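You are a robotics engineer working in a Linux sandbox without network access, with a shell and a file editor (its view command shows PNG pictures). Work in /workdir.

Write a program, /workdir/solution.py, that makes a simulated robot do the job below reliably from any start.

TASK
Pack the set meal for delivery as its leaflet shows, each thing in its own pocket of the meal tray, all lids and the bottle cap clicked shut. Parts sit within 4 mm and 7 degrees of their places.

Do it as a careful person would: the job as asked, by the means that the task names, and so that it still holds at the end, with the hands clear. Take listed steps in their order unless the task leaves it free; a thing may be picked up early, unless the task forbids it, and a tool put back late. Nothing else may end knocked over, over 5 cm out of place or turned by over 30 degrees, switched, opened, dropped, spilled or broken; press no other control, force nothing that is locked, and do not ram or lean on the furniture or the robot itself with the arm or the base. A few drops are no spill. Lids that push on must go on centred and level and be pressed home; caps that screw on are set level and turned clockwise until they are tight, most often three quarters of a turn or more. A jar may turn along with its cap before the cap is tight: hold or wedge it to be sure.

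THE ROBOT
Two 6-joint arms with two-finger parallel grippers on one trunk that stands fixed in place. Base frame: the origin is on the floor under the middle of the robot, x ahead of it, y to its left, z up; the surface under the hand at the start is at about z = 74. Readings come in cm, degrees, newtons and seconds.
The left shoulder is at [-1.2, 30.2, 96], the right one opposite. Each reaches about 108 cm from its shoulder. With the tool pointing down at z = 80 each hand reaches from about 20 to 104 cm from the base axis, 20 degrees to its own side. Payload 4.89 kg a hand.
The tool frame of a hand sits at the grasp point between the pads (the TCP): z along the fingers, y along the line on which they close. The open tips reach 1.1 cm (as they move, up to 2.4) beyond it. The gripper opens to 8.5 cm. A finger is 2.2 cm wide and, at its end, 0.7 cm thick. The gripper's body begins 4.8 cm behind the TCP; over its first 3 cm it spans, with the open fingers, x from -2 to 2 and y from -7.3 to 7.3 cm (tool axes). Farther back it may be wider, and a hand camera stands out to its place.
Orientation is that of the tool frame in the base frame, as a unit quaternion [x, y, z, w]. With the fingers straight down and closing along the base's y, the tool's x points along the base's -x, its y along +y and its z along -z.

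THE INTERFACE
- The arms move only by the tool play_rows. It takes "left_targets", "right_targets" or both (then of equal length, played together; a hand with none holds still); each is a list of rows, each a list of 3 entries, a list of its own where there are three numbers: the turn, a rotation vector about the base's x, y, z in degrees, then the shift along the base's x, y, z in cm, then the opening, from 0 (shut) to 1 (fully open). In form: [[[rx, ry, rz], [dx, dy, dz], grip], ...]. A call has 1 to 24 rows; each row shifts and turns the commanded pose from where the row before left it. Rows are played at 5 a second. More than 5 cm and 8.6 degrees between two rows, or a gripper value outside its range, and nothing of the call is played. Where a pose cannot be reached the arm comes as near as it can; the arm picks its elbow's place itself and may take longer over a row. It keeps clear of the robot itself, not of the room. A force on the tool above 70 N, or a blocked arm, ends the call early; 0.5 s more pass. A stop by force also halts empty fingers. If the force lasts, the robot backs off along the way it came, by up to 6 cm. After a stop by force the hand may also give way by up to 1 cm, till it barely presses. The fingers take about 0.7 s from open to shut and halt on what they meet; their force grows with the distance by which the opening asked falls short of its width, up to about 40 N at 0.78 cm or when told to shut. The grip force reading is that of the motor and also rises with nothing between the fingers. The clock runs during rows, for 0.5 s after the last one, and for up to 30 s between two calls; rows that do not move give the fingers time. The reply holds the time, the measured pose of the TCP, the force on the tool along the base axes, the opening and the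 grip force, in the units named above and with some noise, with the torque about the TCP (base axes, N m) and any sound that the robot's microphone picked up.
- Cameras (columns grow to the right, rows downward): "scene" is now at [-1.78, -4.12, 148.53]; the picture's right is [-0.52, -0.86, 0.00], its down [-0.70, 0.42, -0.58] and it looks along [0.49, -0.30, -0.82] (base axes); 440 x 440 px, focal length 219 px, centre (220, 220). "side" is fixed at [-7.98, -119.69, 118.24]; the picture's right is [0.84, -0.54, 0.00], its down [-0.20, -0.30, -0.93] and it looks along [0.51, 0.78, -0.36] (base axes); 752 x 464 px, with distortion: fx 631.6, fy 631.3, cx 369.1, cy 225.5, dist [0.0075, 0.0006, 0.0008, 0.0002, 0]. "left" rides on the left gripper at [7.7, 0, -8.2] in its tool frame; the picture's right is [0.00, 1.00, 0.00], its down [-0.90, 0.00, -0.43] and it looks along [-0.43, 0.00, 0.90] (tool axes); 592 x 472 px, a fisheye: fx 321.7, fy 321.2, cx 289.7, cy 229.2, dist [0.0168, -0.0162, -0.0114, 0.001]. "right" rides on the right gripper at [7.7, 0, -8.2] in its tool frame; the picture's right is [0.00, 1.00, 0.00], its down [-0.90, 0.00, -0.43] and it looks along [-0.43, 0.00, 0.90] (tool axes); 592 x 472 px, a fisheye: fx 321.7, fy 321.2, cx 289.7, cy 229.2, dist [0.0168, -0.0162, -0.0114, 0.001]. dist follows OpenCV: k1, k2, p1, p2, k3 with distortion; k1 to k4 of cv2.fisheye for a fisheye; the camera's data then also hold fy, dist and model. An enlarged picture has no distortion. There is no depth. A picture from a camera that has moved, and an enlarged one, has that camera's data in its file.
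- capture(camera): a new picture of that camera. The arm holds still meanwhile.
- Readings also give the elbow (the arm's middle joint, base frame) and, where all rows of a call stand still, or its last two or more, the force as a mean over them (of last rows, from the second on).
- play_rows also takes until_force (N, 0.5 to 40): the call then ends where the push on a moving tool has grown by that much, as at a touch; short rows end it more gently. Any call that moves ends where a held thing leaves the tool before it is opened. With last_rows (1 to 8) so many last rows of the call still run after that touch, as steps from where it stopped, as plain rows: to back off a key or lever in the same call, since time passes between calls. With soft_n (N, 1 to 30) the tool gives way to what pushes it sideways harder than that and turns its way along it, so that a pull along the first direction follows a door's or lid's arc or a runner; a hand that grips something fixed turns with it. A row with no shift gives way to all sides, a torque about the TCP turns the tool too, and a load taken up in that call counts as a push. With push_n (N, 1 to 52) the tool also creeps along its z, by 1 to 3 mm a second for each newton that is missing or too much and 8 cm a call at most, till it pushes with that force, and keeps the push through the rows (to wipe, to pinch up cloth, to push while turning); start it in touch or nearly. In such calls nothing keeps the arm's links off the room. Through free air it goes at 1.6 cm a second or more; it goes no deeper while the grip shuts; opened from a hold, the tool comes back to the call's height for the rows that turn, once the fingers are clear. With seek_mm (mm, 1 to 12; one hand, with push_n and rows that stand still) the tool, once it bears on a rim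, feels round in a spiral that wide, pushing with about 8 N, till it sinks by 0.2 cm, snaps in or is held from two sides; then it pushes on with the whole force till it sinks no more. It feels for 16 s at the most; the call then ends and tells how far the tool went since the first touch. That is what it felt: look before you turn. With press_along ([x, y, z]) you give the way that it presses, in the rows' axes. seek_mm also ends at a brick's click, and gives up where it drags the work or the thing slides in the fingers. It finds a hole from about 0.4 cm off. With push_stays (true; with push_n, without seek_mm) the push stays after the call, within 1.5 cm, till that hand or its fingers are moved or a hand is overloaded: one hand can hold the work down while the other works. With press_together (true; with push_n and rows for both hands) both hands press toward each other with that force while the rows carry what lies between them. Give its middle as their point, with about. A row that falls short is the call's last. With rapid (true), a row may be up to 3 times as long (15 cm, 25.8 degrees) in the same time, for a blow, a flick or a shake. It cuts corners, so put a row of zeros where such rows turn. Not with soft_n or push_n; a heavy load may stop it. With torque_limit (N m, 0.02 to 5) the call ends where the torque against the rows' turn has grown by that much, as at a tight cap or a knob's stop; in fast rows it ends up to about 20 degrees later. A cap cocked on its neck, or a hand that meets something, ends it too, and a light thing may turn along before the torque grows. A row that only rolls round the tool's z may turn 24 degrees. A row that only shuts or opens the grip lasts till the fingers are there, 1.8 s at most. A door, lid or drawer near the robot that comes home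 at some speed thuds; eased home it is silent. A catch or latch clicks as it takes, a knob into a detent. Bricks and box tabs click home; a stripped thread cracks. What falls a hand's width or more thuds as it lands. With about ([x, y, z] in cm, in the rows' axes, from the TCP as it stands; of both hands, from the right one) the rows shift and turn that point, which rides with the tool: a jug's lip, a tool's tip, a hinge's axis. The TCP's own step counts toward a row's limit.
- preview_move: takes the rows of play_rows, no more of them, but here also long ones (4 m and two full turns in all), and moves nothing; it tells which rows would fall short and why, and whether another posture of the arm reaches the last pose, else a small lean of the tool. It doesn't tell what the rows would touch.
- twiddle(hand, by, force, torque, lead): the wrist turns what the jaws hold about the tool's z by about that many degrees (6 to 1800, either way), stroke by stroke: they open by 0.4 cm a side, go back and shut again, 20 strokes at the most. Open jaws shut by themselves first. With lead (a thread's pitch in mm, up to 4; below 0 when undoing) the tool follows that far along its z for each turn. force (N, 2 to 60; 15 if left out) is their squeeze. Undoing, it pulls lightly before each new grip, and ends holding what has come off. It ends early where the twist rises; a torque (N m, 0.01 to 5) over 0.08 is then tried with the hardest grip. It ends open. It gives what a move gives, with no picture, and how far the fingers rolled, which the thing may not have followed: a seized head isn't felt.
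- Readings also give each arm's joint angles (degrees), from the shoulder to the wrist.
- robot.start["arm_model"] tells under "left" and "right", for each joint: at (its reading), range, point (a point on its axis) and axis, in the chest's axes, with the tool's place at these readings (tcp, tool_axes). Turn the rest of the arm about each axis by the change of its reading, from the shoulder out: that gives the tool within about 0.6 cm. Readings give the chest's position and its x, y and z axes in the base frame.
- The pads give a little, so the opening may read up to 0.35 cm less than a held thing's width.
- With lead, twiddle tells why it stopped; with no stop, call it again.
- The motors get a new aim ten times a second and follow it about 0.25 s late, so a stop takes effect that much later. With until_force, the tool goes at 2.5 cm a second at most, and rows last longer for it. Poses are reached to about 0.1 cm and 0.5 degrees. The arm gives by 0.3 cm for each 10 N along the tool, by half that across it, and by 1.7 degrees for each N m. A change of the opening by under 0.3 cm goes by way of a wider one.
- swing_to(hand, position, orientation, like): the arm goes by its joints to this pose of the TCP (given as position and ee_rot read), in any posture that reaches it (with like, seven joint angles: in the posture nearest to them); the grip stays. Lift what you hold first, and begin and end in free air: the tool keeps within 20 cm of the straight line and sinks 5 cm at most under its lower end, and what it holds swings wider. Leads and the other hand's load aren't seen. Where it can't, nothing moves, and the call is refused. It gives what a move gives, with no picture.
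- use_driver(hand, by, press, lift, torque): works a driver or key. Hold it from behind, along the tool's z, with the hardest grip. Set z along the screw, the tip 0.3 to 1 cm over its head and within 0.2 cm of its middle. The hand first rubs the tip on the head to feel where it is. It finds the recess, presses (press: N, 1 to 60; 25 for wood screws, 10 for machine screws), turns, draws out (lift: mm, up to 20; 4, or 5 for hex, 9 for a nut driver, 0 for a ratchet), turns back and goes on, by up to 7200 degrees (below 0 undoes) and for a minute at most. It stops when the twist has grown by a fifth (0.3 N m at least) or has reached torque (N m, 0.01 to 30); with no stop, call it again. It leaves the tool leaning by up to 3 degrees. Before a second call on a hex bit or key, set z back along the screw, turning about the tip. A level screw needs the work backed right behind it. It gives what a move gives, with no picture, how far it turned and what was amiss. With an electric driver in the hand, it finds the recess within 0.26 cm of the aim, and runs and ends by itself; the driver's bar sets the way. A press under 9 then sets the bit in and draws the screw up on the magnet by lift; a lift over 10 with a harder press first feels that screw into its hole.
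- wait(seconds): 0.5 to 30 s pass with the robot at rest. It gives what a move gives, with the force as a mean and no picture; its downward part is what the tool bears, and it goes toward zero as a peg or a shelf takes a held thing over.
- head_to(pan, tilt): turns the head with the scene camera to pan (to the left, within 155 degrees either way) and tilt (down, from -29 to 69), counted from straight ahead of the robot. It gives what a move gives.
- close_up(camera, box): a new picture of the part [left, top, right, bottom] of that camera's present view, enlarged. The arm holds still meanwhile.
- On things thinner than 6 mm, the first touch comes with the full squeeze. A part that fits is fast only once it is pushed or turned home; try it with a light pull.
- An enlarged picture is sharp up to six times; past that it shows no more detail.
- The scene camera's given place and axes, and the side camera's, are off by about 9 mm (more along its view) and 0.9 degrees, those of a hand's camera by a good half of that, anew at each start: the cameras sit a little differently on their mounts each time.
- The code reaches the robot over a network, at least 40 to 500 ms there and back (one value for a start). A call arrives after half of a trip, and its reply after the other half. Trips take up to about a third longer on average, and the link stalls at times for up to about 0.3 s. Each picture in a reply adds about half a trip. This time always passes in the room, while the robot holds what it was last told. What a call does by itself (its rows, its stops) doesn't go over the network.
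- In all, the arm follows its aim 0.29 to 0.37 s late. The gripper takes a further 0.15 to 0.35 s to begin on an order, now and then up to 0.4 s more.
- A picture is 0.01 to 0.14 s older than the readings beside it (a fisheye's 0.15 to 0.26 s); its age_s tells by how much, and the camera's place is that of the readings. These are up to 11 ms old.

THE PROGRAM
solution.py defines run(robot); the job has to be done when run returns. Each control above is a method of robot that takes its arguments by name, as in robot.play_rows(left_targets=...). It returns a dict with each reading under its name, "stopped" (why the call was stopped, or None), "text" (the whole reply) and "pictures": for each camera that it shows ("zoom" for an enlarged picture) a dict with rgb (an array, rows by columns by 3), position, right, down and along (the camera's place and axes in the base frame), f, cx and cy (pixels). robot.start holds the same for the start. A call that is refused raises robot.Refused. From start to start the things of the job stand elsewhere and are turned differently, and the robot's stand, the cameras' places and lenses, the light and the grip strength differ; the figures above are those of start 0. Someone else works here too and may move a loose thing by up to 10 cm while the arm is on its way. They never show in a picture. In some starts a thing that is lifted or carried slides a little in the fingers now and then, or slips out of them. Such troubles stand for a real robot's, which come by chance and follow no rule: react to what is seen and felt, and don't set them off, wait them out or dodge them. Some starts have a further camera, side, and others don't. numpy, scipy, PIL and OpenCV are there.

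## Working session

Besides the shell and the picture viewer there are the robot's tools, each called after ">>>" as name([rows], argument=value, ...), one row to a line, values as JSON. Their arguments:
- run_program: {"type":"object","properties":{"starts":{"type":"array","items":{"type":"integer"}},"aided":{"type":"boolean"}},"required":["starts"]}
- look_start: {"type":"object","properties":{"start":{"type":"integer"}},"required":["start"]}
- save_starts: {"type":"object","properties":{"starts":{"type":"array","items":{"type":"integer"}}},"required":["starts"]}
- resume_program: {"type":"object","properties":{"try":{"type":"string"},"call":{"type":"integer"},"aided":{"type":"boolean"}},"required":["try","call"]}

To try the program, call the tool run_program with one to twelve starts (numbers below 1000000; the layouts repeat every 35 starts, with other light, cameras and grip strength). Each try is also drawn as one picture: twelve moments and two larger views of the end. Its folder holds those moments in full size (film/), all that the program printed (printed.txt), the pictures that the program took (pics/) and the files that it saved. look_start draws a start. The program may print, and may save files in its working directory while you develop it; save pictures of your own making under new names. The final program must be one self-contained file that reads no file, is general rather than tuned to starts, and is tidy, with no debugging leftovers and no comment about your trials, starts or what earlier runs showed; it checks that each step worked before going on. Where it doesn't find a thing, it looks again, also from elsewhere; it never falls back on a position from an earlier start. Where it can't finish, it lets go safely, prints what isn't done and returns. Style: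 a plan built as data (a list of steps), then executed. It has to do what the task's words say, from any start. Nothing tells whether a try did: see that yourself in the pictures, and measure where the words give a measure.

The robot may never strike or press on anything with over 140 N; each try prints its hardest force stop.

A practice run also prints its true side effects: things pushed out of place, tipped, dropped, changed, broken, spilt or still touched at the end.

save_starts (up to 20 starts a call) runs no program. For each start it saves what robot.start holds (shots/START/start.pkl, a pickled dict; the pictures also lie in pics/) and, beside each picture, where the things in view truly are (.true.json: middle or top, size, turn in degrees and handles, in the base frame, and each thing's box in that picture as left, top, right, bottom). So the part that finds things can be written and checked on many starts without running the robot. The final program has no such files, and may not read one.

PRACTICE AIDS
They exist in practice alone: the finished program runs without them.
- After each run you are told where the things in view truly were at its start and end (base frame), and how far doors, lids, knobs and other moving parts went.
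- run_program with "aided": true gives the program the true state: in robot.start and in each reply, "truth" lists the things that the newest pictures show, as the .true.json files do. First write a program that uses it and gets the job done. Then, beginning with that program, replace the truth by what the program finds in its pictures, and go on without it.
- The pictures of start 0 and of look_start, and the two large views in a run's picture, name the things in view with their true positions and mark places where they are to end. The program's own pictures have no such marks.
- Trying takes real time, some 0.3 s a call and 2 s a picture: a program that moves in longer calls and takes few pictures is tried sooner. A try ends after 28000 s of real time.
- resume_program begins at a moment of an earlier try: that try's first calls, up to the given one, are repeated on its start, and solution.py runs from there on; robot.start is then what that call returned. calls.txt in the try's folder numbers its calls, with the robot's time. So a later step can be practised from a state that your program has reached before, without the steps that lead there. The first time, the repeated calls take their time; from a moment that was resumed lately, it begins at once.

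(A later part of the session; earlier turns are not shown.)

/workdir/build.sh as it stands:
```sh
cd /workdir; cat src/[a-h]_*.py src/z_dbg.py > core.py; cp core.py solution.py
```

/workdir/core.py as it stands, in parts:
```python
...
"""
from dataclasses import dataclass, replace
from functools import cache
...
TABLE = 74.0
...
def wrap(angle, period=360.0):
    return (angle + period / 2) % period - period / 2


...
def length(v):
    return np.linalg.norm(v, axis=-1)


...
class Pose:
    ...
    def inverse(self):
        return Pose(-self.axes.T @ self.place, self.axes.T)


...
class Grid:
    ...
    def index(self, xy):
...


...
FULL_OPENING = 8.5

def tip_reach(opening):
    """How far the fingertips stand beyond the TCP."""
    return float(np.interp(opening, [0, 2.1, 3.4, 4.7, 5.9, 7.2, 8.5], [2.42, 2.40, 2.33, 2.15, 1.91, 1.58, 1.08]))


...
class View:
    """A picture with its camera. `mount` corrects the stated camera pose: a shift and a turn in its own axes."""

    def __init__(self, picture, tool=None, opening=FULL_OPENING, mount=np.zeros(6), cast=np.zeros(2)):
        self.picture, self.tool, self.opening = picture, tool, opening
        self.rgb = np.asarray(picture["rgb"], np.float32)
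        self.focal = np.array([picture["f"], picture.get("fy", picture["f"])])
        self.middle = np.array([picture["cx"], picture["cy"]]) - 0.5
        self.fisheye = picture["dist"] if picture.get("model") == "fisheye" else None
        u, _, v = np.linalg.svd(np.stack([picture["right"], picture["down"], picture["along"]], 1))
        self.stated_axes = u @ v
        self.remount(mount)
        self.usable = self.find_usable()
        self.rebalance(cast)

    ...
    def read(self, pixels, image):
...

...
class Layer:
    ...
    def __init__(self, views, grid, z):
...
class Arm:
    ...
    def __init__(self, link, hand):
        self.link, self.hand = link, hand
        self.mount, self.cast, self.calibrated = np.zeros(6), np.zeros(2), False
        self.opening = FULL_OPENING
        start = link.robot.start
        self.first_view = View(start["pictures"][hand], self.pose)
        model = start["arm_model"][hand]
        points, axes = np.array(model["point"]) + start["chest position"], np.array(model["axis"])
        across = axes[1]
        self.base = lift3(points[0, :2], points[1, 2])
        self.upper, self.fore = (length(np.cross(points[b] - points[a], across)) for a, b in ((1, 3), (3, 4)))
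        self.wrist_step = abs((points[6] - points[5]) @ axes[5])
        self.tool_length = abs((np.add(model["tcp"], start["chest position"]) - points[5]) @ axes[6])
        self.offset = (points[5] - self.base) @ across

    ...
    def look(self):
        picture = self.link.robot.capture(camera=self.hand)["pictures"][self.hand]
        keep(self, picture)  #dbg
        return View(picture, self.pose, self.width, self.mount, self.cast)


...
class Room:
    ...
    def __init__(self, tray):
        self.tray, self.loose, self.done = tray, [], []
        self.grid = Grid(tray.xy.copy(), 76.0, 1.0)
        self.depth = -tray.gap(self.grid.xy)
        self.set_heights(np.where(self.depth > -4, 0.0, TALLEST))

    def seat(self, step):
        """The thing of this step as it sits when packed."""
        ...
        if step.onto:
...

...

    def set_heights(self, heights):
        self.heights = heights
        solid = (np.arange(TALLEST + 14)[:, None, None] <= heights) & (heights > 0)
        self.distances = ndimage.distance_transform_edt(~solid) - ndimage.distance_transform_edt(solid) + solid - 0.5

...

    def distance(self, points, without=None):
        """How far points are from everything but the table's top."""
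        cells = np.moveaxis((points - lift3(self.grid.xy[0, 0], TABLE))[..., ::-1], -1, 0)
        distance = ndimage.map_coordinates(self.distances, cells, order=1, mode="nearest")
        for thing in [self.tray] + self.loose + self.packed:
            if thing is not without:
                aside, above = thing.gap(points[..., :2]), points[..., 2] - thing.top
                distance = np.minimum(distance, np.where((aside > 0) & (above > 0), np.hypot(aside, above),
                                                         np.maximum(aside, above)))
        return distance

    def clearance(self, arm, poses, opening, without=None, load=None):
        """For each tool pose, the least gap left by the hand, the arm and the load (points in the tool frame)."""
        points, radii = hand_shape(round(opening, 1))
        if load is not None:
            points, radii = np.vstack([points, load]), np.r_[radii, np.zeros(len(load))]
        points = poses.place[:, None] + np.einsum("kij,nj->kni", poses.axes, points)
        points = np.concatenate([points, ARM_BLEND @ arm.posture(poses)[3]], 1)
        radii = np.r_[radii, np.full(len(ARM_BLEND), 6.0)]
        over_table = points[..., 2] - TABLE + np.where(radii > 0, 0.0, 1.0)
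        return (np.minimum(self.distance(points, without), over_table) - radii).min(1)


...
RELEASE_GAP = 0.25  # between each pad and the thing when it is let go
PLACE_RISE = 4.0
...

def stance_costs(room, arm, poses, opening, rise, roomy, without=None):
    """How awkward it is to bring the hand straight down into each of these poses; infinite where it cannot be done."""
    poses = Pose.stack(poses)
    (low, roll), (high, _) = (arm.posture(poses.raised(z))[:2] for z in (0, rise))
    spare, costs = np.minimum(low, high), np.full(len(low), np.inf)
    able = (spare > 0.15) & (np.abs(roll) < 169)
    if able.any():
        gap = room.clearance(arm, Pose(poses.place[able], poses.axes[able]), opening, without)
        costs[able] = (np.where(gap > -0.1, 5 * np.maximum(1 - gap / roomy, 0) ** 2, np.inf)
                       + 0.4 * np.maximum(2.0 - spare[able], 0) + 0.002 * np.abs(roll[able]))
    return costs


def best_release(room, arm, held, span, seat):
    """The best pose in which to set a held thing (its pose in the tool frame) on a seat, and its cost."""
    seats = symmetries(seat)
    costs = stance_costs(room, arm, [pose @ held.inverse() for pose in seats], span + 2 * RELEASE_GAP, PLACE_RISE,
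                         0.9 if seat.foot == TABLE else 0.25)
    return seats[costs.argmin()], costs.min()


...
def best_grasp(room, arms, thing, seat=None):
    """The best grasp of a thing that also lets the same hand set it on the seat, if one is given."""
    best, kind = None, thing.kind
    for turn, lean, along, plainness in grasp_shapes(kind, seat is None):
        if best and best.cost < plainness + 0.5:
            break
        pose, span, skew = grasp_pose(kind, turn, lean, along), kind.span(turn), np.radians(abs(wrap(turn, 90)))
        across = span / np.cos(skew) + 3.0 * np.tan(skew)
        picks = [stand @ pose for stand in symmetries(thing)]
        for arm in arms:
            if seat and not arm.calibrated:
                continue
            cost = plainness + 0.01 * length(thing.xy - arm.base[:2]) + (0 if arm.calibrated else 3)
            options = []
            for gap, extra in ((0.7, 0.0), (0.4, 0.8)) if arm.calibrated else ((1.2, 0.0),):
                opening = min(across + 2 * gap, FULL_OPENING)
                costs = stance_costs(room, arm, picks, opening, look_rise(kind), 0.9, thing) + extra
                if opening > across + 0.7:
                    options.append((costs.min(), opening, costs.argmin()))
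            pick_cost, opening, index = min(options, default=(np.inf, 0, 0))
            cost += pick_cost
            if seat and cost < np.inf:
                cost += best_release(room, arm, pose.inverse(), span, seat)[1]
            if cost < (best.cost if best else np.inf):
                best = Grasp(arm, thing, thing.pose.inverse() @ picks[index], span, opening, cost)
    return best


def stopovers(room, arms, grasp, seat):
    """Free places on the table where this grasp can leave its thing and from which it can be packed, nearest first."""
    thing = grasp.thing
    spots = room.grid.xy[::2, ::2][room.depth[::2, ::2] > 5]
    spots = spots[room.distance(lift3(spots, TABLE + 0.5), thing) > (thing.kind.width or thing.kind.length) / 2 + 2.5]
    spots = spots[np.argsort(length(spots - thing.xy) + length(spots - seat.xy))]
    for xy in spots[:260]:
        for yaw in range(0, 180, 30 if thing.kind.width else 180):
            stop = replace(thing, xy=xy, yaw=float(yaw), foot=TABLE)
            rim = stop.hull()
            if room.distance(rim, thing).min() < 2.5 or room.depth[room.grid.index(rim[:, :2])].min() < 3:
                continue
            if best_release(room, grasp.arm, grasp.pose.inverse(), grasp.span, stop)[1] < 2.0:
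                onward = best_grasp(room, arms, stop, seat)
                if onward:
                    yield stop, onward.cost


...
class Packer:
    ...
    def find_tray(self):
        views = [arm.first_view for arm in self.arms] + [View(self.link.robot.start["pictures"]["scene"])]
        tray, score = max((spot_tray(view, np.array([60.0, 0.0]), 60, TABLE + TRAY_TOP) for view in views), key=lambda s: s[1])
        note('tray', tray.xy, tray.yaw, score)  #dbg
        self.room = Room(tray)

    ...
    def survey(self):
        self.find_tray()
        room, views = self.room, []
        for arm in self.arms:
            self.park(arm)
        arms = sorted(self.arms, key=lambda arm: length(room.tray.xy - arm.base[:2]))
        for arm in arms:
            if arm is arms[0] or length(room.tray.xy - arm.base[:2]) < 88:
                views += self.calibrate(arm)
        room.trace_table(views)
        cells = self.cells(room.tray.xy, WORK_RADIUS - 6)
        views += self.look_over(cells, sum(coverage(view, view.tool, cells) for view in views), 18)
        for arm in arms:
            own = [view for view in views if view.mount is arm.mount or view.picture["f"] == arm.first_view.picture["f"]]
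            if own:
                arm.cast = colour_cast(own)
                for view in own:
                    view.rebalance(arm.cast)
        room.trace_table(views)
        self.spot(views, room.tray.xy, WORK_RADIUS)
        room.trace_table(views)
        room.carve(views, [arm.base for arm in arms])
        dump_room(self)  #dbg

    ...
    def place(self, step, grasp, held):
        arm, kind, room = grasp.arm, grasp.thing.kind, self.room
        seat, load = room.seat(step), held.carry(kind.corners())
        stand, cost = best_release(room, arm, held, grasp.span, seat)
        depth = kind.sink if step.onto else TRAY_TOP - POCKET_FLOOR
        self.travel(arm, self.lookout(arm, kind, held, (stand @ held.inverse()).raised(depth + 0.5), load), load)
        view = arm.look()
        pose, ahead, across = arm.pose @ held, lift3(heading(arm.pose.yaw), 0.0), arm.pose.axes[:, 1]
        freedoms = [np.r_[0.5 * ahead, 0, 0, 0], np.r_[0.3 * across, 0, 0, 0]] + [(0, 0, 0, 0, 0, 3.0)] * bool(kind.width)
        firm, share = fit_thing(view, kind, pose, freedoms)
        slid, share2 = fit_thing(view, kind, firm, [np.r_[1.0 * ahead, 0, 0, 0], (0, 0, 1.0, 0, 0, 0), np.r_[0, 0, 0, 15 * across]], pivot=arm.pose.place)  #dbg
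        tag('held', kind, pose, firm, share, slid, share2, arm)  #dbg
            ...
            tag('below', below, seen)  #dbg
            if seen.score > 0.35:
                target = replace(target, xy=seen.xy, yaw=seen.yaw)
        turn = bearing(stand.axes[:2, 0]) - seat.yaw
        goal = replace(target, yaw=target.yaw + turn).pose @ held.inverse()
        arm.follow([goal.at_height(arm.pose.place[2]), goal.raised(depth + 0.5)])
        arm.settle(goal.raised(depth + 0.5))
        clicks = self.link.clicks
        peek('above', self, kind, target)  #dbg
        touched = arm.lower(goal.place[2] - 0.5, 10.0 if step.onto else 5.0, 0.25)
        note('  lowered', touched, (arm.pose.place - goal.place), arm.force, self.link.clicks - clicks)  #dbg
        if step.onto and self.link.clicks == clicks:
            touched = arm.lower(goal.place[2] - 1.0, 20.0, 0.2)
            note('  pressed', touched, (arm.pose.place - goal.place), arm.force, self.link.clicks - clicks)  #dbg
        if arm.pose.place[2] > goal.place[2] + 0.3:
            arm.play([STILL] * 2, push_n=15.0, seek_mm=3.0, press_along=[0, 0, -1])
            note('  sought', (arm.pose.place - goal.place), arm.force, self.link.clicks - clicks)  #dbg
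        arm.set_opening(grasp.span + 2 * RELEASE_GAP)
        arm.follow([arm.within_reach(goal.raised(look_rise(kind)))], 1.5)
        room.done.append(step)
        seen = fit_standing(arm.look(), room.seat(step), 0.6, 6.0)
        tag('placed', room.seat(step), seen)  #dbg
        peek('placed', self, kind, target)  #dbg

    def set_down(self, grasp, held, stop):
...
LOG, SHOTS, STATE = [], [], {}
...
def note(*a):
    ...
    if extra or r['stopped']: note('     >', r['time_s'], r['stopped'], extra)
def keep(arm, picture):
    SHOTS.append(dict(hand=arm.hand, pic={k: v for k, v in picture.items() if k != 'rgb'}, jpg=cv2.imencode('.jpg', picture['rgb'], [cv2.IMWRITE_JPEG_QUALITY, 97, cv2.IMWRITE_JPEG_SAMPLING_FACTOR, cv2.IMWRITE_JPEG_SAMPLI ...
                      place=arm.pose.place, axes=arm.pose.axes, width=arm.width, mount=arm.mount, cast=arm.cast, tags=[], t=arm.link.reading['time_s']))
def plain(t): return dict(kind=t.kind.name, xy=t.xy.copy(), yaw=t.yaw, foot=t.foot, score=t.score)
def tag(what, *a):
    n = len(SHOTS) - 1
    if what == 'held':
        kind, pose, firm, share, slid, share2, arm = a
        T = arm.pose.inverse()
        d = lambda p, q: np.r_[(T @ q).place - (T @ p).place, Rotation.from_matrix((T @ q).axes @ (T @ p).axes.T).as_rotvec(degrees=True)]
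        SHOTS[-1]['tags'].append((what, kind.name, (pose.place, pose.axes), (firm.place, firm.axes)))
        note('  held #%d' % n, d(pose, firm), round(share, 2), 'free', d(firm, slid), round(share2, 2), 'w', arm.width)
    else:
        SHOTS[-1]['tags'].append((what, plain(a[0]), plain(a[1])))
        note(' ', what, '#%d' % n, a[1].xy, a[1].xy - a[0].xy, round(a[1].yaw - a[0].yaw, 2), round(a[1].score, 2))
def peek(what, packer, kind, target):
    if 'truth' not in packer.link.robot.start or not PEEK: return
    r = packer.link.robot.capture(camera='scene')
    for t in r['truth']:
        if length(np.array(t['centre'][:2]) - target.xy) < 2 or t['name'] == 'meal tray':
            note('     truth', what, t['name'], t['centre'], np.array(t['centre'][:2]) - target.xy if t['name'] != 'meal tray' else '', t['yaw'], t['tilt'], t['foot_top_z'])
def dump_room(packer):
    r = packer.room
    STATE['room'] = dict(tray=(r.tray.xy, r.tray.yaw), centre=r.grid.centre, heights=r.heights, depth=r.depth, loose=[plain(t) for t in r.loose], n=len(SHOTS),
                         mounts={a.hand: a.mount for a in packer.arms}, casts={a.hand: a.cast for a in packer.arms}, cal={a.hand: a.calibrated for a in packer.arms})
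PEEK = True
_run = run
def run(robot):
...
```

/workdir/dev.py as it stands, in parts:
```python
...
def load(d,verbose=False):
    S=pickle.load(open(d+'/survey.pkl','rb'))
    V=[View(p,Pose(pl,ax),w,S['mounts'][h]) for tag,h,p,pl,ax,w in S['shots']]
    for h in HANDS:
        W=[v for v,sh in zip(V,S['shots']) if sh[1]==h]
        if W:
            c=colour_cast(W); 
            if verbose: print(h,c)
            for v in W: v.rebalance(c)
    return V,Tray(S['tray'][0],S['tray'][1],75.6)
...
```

```bash
cd /workdir && python3 - <<'E'
s=open('src/h_work.py').read()
s=s.replace('''            own = [view for view in views if view.mount is arm.mount or view.picture["f"] == arm.first_view.picture["f"]]
''','''            own = [view for view in views if view.camera == arm.hand]
''')
s=s.replace("        peek('above', self, kind, target)  #dbg\n","").replace("        peek('placed', self, kind, target)  #dbg\n","")
s=s.replace('View(self.link.robot.start["pictures"]["scene"])','View(self.link.robot.start, "scene")')
s=s.replace("best_release(room, arm, held, grasp.span, seat)","best_release(room, arm, held, grasp.span, seat)")
open('src/h_work.py','w').write(s)
s=open('src/c_view.py').read()
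s=s.replace('''    def __init__(self, picture, tool=None, opening=FULL_OPENING, mount=np.zeros(6), cast=np.zeros(2)):
        self.picture, self.tool, self.opening = picture, tool, opening
''','''    def __init__(self, reply, camera, tool=None, opening=FULL_OPENING, mount=np.zeros(6), cast=np.zeros(2)):
        self.picture = picture = reply["pictures"][camera]
        self.camera, self.tool, self.opening = camera, tool, opening
''')
open('src/c_view.py','w').write(s)
s=open('src/e_arm.py').read()
s=s.replace('View(start["pictures"][hand], self.pose)','View(start, hand, self.pose)')
s=s.replace('''        picture = self.link.robot.capture(camera=self.hand)["pictures"][self.hand]
        keep(self, picture)  #dbg
        return View(picture, self.pose,''','''        reply = self.link.robot.capture(camera=self.hand)
        keep(self, reply)  #dbg
        return View(reply, self.hand, self.pose,''')
open('src/e_arm.py','w').write(s)
s=open('src/z_dbg.py').read()
s=s.replace("def keep(arm, picture):\n","def keep(arm, reply):\n    picture = reply['pictures'][arm.hand]\n").replace("tags=[],","tags=[], truth=reply.get('truth'),")
a=s.index('def peek'); b=s.index('def dump_room')
s=s[:a]+s[b:]
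s=s.replace("round(a[1].score, 2))\n","""round(a[1].score, 2))
        for t in SHOTS[-1]['truth'] or []:
            if length(np.array(t['centre'][:2]) - a[1].xy) < 1.5 and t['name'] != 'meal tray':
                note('      truth', t['name'], np.array(t['centre'][:2]) - a[1].xy, round(wrap(t['yaw'] - a[1].yaw, 90), 1) if a[1].kind.width else '', t['tilt'], t['foot_top_z'])
""").replace("PEEK = True\n","")
open('src/z_dbg.py','w').write(s)
s=open('dev.py').read()
s=s.replace("View(p,Pose(pl,ax),w,S['mounts'][h])","View({'pictures':{h:p}},h,Pose(pl,ax),w,S['mounts'][h])")
open('dev.py','w').write(s)

s=open('src/f_room.py').read()
s=s.replace("self.tray, self.loose, self.done = tray, [], []","self.tray, self.loose, self.done, self.ignored = tray, [], [], []")
s=s.replace('''    def set_heights(self''','''    def without(self, thing):
        """The same room, less whatever stands just where this thing does."""
        room = copy(self)
        room.ignored = self.ignored + [thing.xy]
        return room

    def set_heights(self''')
s=s.replace("def distance(self, points, without=None):","def distance(self, points):")
s=s.replace("            if thing is not without:\n","            if all(length(thing.xy - xy) > 0.01 for xy in self.ignored):\n")
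s=s.replace("opening, without=None, load=None)","opening, load=None)").replace("self.distance(points, without)","self.distance(points)")
open('src/f_room.py','w').write(s)
s=open('src/a_head.py').read()
s=s.replace("from dataclasses","from copy import copy\nfrom dataclasses")
open('src/a_head.py','w').write(s)
s=open('src/g_plan.py').read()
s=s.replace("roomy, without=None):","roomy):").replace("opening, without)","opening)")
s=s.replace('''    costs = stance_costs(room, arm, [pose @ held.inverse() for pose in seats], span + 2 * RELEASE_GAP, PLACE_RISE,
                         0.9 if seat.foot == TABLE else 0.25)''','''    costs = stance_costs(room.without(seat), arm, [pose @ held.inverse() for pose in seats], span + 2 * RELEASE_GAP,
                         PLACE_RISE, 0.9 if seat.foot == TABLE else 0.25)''')
s=s.replace("    best, kind = None, thing.kind\n","    best, kind, room = None, thing.kind, room.without(thing)\n").replace("0.9, thing) + extra","0.9) + extra")
s=s.replace("    thing = grasp.thing\n    spots","    thing, room = grasp.thing, room.without(grasp.thing)\n    spots").replace("TABLE + 0.5), thing)","TABLE + 0.5))").replace("room.distance(rim, thing)","room.distance(rim)")
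open('src/g_plan.py','w').write(s)
E
sh build.sh; wc -l src/* core.py; python3 -m pyflakes core.py 2>&1 | head; OPENBLAS_NUM_THREADS=1 python3 t_plan.py 0 13 11; cat runs/011_start13/log.txt | cut -c1-300 | head -20
```

```text
   172 src/a_head.py
   168 src/b_geom.py
   250 src/c_view.py
   217 src/d_find.py
   149 src/e_arm.py
    94 src/f_room.py
   145 src/g_plan.py
   282 src/h_work.py
    47 src/z_dbg.py
  1524 core.py
  3048 total
python3.13: No module named pyflakes
0: kimc r 0.8, radi r 0.3, spin r 0.6, bean r 0.5, carr r+15 1.2, cup  r 0.5, cup  r 0.5, cup  r 0.6, cup  r 0.7, cup  r+8 1.5, rice r 0.8, omel r 0.8, tub  r 0.7, tub  r 0.8, roll r 0.7, yogh r 0.5, soy r 0.6, seaw r 0.6, cap r+22 2.3, cutl r 2.1,  2s
11: kimc l 0.5, radi r 0.6, spin r 0.8, bean r 0.7, carr l 0.6, cup  l 0.4, cup  l 0.5, cup  r 0.8, cup  r 0.9, cup  l 0.5, rice r 1.1, omel r 1.0, tub  r 1.0, [RELAY tub lid r l30 y12 c5.5 -> (array([ 95., -19.]), 30.0, np.float64(1.8))] roll r 0.9, yogh l 0.4, soy l 0.4, seaw r 0.8, cap r 0.7, cutl r+22 4.3,  2s
13: kimc r 0.4, radi r+15 1.2, spin r 0.5, bean r 0.4, carr r 0.4, cup  r 0.5, cup  r 0.5, cup  r 0.6, cup  r 0.6, cup  r+8 1.3, rice r 0.8, omel r 0.7, tub  r 0.7, tub  r 0.9, roll r 0.5, yogh r 0.6, soy r 0.5, seaw r 0.6, cap r+22 4.8, cutl r 2.1,  2s
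tray [ 48.8 -44.8] -88.0 0.51
     > 6.5 None ["left joints allow a turn about the tool's z of: [130.0, -210.0]"]
     > 7.9 None ["left joints allow a turn about the tool's z of: [130.0, -210.0]"]
     > 11.1 None ["right joints allow a turn about the tool's z of: [210.0, -130.0]"]
     > 13.3 None ["right joints allow a turn about the tool's z of: [190.0, -150.0]"]
     > 18.5 None ["right joints allow a turn about the tool's z of: [120.0, -230.0]"]
     > 22.6 None ["right joints allow a turn about the tool's z of: [70.0, -280.0]"]
     > 28.9 None ["right joints allow a turn about the tool's z of: [240.0, -100.0]"]
     > 32.1 None ["right joints allow a turn about the tool's z of: [310.0, -40.0]"]
     > 36.5 None ["right joints allow a turn about the tool's z of: [270.0, -70.0]"]
calibrated right [ 47.51 -44.38] -88.9 [-0.08  0.03 -0.69  0.17  0.1   0.67] 0.89
     > 41.6 None ["right joints allow a turn about the tool's z of: [340.0, 0.0]"]
     > 44.2 None ["right joints allow a turn about the tool's z of: [340.0, 0.0]"]
     > 46.9 None ["right joints allow a turn about the tool's z of: [340.0, -10.0]"]
     > 50.5 None ["right joints allow a turn about the tool's z of: [340.0, 0.0]"]
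     > 53.2 None ["right joints allow a turn about the tool's z of: [340.0, 0.0]"]
     > 58.5 None ["right joints allow a turn about the tool's z of: [270.0, -70.0]"]
     > 64.1 None ["right joints allow a turn about the tool's z of: [200.0, -150.0]"]
     > 69.4 None ["right joints allow a turn about the tool's z of: [40.0, -310.0]"]
     > 72.1 None ["right joints allow a turn about the tool's z of: [30.0, -310.0]"]
```

```bash
cd /workdir && ls && wc -l src/*.py && cat build.sh && cat src/a_head.py src/b_geom.py
```

```text
build.sh
core.py
dev.py
mont.py
old
pics
runs
shots
solution.py
src
start0
t_col.py
t_crop.py
t_far.py
t_feat.py
t_find.py
t_hull.py
t_mos.py
t_plan.py
truth.py
xlib.py
  172 src/a_head.py
  168 src/b_geom.py
  250 src/c_view.py
  217 src/d_find.py
  149 src/e_arm.py
   94 src/f_room.py
  145 src/g_plan.py
  282 src/h_work.py
   47 src/z_dbg.py
 1524 total
cd /workdir; cat src/[a-h]_*.py src/z_dbg.py > core.py; cp core.py solution.py
"""Pack the set meal into its tray, in the order that the leaflet shows.

Lengths are in cm, angles in degrees, forces in N, all in the robot's base frame.
"""
from copy import copy
from dataclasses import dataclass, replace
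from functools import cache

import cv2
import numpy as np
from scipy import ndimage
from scipy.optimize import least_squares
from scipy.spatial.transform import Rotation

HANDS = ("left", "right")
TABLE = 74.0

# The tray in its own frame: x to the right and y away from someone who reads its lettering.
TRAY_SIZE = (30.0, 25.3)
TRAY_TOP = 1.6
TRAY_CORNER = 0.9
POCKET_FLOOR = 0.4


@dataclass(frozen=True)
class Pocket:
    x: float
    y: float
    length: float
    width: float = 0.0  # 0 for a round pocket
    turn: float = 0.0


POCKETS = {
    "kimchi": Pocket(-10.8, 8.95, 4.86),
    "radish": Pocket(-3.6, 8.95, 4.86),
    "spinach": Pocket(3.6, 8.95, 4.86),
    "beans": Pocket(10.8, 8.95, 4.86),
    "carrot": Pocket(11.6, 1.35, 4.86),
    "rice": Pocket(-9.0, 1.35, 9.88, 5.08),
    "omelette": Pocket(2.6, 1.35, 9.88, 5.08),
    "roll": Pocket(-7.2, -5.45, 13.48, 4.28),
    "yoghurt": Pocket(3.5, -5.45, 3.95),
    "soy": Pocket(8.2, -5.45, 2.55),
    "seaweed": Pocket(12.4, -6.05, 5.39, 2.45, 90.0),
    "cutlery": Pocket(-3.0, -10.45, 20.39, 2.68),
}


@dataclass(frozen=True)
class Colour:
    """Ranges of hue, saturation, lightness against the table's, and share of the table's own tint."""
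    hue: tuple = None
    saturation: tuple = (-9, 9)
    light: tuple = (-9, 9)
    tint: tuple = (-9, 9)


@dataclass(frozen=True)
class Face:
    """A level section of a thing by which it is spotted."""
    z: float
    length: float
    width: float
    colour: Colour
    crisp: float = 0.5  # how much its outline counts against its colour
    apart: float = 1.0  # how surely that colour is absent round it


@dataclass(frozen=True)
class Ring:
    """A level edge by which a thing is measured; `side` says where it shows: "near", "far" or "all"."""
    z: float
    length: float
    width: float = 0.0
    corner: float = 0.0
    side: str = "all"
    inside: int = 0  # 1 if it is lighter inside than outside, -1 if darker, 0 if either


@dataclass(frozen=True)
class Kind:
    name: str
    length: float
    width: float  # 0 for a round thing
    height: float
    hold: float  # height of the fingertips over its foot
    widest: tuple  # the heights between which the pads touch it
    faces: tuple
    rings: tuple
    count: int = 1
    sink: float = 0.0  # how far a lid goes down over what it closes

    def corners(self, margin=0.0):
        """Points round its foot and its top, in its own frame."""
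        rim = outline(self.length + 2 * margin, self.width and self.width + 2 * margin, step=1.5)[0]
        return np.vstack([lift3(rim, 0.0), lift3(rim, self.height + margin)])

    def span(self, turn):
        """Its width between fingers that stand at this turn from its long axis."""
        return self.width if self.width and abs(wrap(turn, 180)) < 60 else self.length


def cup(name, colour):
    rings = (Ring(3.8, 5.1, side="far", inside=1), Ring(3.4, 5.1, side="near", inside=1))
    return Kind(name, 5.1, 0, 3.8, 1.8, (3.0, 3.8), (Face(3.8, 4.9, 0, colour),), rings)


def tub(name, colour):
    return Kind(name, 10.0, 5.2, 3.8, 1.8, (3.0, 3.8), (Face(3.8, 10.0, 5.2, colour),), (Ring(3.8, 10.0, 5.2, 0.6),))


def lid(name, long, wide, count):
    smoky = Colour(tint=(-0.3, 0.9), saturation=(-1, 0.27), light=(-0.5, 0.45))
    rings = (Ring(1.0, long, wide, 0.2, "far"), Ring(1.0, long, wide, 0.2, "near", 1), Ring(0.0, long, wide, 0.2, "near", -1))
    return Kind(name, long, wide, 1.0, 0.15, (0.0, 1.0), (Face(1.0, long, wide, smoky, 0.8, 0.0),), rings, count, 0.8)


PALE = Colour(saturation=(-1, 0.13), light=(0.04, 9), tint=(-9, 0.5))
DARK = Colour(saturation=(-1, 0.3), light=(-9, -0.25), tint=(-9, 0.4))
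TEAL = Colour((167, 205), (0.2, 9))
KINDS = {kind.name: kind for kind in (
    cup("kimchi", Colour((-39, -5), (0.25, 9))),
    cup("carrot", Colour((-73, -39), (0.25, 9))),
    cup("radish", Colour((-105, -73), (0.25, 9))),
    cup("spinach", Colour((-155, -107), (0.25, 9))),
    cup("beans", DARK),
    tub("rice", PALE),
    tub("omelette", Colour((-115, -55), (0.07, 0.45), (-0.05, 9))),
    lid("cup lid", 5.7, 0, 5),
    lid("tub lid", 10.6, 5.8, 2),
    Kind("roll", 12.8, 4.0, 3.8, 1.5, (1.5, 2.6), (Face(2.8, 12.6, 3.8, PALE, 0.3, 0.7),),
         (Ring(2.9, 12.8, 4.0, 1.3, "far"), Ring(0.9, 12.8, 4.0, 1.3, "near"))),
    Kind("yoghurt", 3.8, 0, 7.5, 3.2, (3.2, 5.3), (Face(7.5, 2.4, 0, Colour((-170, -125), (0.45, 9))),),
         (Ring(7.5, 2.4, inside=-1),)),
    Kind("soy", 2.4, 0, 5.0, 1.6, (1.6, 3.2),
         (Face(2.2, 2.5, 0, DARK, 0.2), Face(4.8, 1.2, 0, Colour(saturation=(-1, 0.2), light=(-0.05, 9), tint=(-9, 0.6)))),
         (Ring(5.0, 1.15, side="far", inside=1), Ring(4.0, 1.15, side="near", inside=1),
          Ring(3.2, 2.4, side="far", inside=-1))),
    Kind("seaweed", 5.2, 2.2, 4.5, 2.0, (2.0, 4.2), (Face(4.4, 5.1, 2.1, TEAL, 0.6), Face(2.2, 5.2, 2.2, TEAL, 0.1)),
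         (Ring(4.4, 5.15, 2.15, 0.4),)),
    Kind("cutlery", 20.0, 2.4, 2.2, 1.3, (1.3, 2.2), (Face(2.2, 20.0, 2.4, Colour((-92, -52), (0.13, 9))),),
         (Ring(2.2, 20.0, 2.4, 0.3),)),
    Kind("cap", 1.6, 0, 1.3, 0.2, (0.2, 1.3), (Face(1.2, 1.6, 0, Colour((-25, 20), (0.25, 9)), 0.35),),
         (Ring(1.3, 1.6, side="far"), Ring(0.0, 1.6, side="near")), sink=1.0),
)}


@dataclass(frozen=True)
class Step:
    """Put a thing of this kind into its pocket, or press it onto the packed thing named by `onto`."""
    kind: str
    onto: str = ""

    def __str__(self):
        return f"{self.kind} onto {self.onto}" if self.onto else f"{self.kind} into its pocket"


CUPS, TUBS = ("kimchi", "radish", "spinach", "beans", "carrot"), ("rice", "omelette")
PLAN = [
    *(Step(name) for name in CUPS),
    *(Step("cup lid", onto=name) for name in CUPS),
    *(Step(name) for name in TUBS),
    *(Step("tub lid", onto=name) for name in TUBS),
    *(Step(name) for name in ("roll", "yoghurt", "soy", "seaweed")),
    Step("cap", onto="soy"),
    Step("cutlery"),
]


class Trouble(Exception):
    """A step did not work out."""


class Trouble(Exception):
    """A step did not work out."""


# ---------------------------------------------------------------- geometry

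def wrap(angle, period=360.0):
    return (angle + period / 2) % period - period / 2


def heading(angle):
    a = np.radians(angle)
    return np.stack([np.cos(a), np.sin(a)], -1)


def bearing(v):
    return np.degrees(np.arctan2(v[..., 1], v[..., 0]))


def turn2(angle):
    c, s = heading(angle)
    return np.array([[c, -s], [s, c]])


def turn3(axis, angle):
    return Rotation.from_rotvec(np.eye(3)["xyz".index(axis)] * angle, degrees=True).as_matrix()


def lift3(xy, z):
    xy = np.asarray(xy, float)
    return np.concatenate([xy, np.broadcast_to(z, xy.shape[:-1])[..., None]], -1)


def length(v):
    return np.linalg.norm(v, axis=-1)


def outline(long, wide, corner=0.0, step=0.25):
    """Points and outward normals round a circle (wide = 0) or along the straight sides of a box."""
    if not wide:
        normals = heading(np.linspace(0, 360, max(24, int(np.pi * long / step)), endpoint=False))
        return normals * long / 2, normals
    points, normals = [], []
    for normal, out, side in (((1, 0), long, wide), ((-1, 0), long, wide), ((0, 1), wide, long), ((0, -1), wide, long)):
        half = side / 2 - corner
        along = np.linspace(-half, half, max(7, int(2 * half / step)))
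        points.append(np.multiply(normal, out / 2) + np.outer(along, (-normal[1], normal[0])))
        normals.append(np.tile(normal, (len(along), 1)))
    return np.vstack(points), np.vstack(normals).astype(float)


def outside(local, long, wide):
    """Signed distance of points from a circle (wide = 0) or a box about the origin."""
    if not wide:
        return length(local) - long / 2
    over = np.abs(local) - (long / 2, wide / 2)
    return length(np.maximum(over, 0)) + np.minimum(over.max(-1), 0)


FINGERS_DOWN = np.diag([-1.0, 1.0, -1.0])


@dataclass
class Pose:
    place: np.ndarray
    axes: np.ndarray

    @staticmethod
    def of(place, yaw, lean=0.0):
        """The hand's camera faces along `yaw`; `lean` tips the fingers toward the camera's side."""
        return Pose(np.array(place, float), turn3("z", yaw) @ FINGERS_DOWN @ turn3("y", lean))

    @staticmethod
    def stack(poses):
        return Pose(np.array([pose.place for pose in poses]), np.array([pose.axes for pose in poses]))

    @property
    def yaw(self):
        return float(bearing(self.axes[:2, 1])) - 90.0

    @property
    def lean(self):
        return float(np.degrees(np.arctan2(self.axes[2, 0], -self.axes[2, 2])))

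    def shifted(self, shift):
        return Pose(self.place + shift, self.axes)

    def raised(self, rise):
        return self.shifted((0, 0, rise))

    def at_height(self, z):
        return Pose(lift3(self.place[:2], z), self.axes)

    def carry(self, points):
        return points @ self.axes.T + self.place

    def __matmul__(self, other):
        return Pose(self.place + self.axes @ other.place, self.axes @ other.axes)

    def inverse(self):
        return Pose(-self.axes.T @ self.place, self.axes.T)


@dataclass
class Grid:
    """A square raster over the table; rows run along y, columns along x."""
    centre: np.ndarray
    half: float
    cell: float

    def __post_init__(self):
        self.size = 2 * int(round(self.half / self.cell)) + 1
        axis = (np.arange(self.size) - self.size // 2) * self.cell
        self.xy = np.stack(np.meshgrid(axis, axis), -1) + self.centre
        axis = axis[0] + (4 * np.arange(-1, self.size // 4 + 2) + 1.5) * self.cell
        self.coarse = np.stack(np.meshgrid(axis, axis), -1) + self.centre

    def refine(self, values):
        """Spreads smooth values from the coarse points over all cells."""
        fine = cv2.resize(values.astype(np.float32), None, fx=4, fy=4, interpolation=cv2.INTER_LINEAR)
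        return np.ascontiguousarray(fine[4:4 + self.size, 4:4 + self.size])

    def index(self, xy):
        ij = np.round((np.asarray(xy) - self.centre) / self.cell).astype(int) + self.size // 2
        ij = np.clip(ij, 0, self.size - 1)
        return ij[..., 1], ij[..., 0]


# ---------------------------------------------------------------- the gripper's shape

FULL_OPENING = 8.5


def tip_reach(opening):
    """How far the fingertips stand beyond the TCP."""
    return float(np.interp(opening, [0, 2.1, 3.4, 4.7, 5.9, 7.2, 8.5], [2.42, 2.40, 2.33, 2.15, 1.91, 1.58, 1.08]))


def gripper_boxes(opening):
    """The fingers, their links and the palm as (low, high) corners in the tool frame."""
    tip, gap = tip_reach(opening), opening / 2
    boxes = [((-3.8, -4.3, -9.0), (3.8, 4.3, -7.0)), ((-2.0, -4.3, -7.0), (2.0, 4.3, -4.8))]
    for x, y0, y1, z0, z1 in ((1.1, gap, gap + 0.75, tip - 1.9, tip),
                              (1.1, gap, gap + 1.4, tip - 3.8, tip - 1.9),
                              (2.0, max(gap - 1.0, 0.0), gap + 3.1, -7.8, tip - 3.8)):
        boxes += [((-x, y0, z0), (x, y1, z1)), ((-x, -y1, z0), (x, -y0, z1))]
    return np.array(boxes)


def box_points(low, high, step):
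    """Points spread over the surface of a box."""
    axes = [np.linspace(a, b, int(np.ceil((b - a) / step)) + 1) for a, b in zip(low, high)]
    points = np.stack(np.meshgrid(*axes), -1).reshape(-1, 3)
    return points[(np.isclose(points, low) | np.isclose(points, high)).any(1)]


@cache
def hand_shape(opening):
    """The hand as points and radii in the tool frame: the gripper's skin, then balls for its body and camera."""
    skin = np.vstack([box_points(low, high, 1.15 if high[2] > -1.5 else 2.2) for low, high in gripper_boxes(opening)])
    balls = np.array([(0, 0, -11, 4.8), (0, 0, -15, 4.8), (0, 0, -19, 4.8), (8.0, 0, -9.6, 3.0), (4.5, 0, -12, 3.0)])
    return np.vstack([skin, balls[:, :3]]), np.r_[np.zeros(len(skin)), balls[:, 3]]


# Weights that spread balls along the arm, from the elbow over the wrist's joints.
ARM_BLEND = np.vstack([np.linspace(np.eye(4)[k], np.eye(4)[k + 1], count + 1)[1:] for k, count in enumerate((8, 3, 2))])
```

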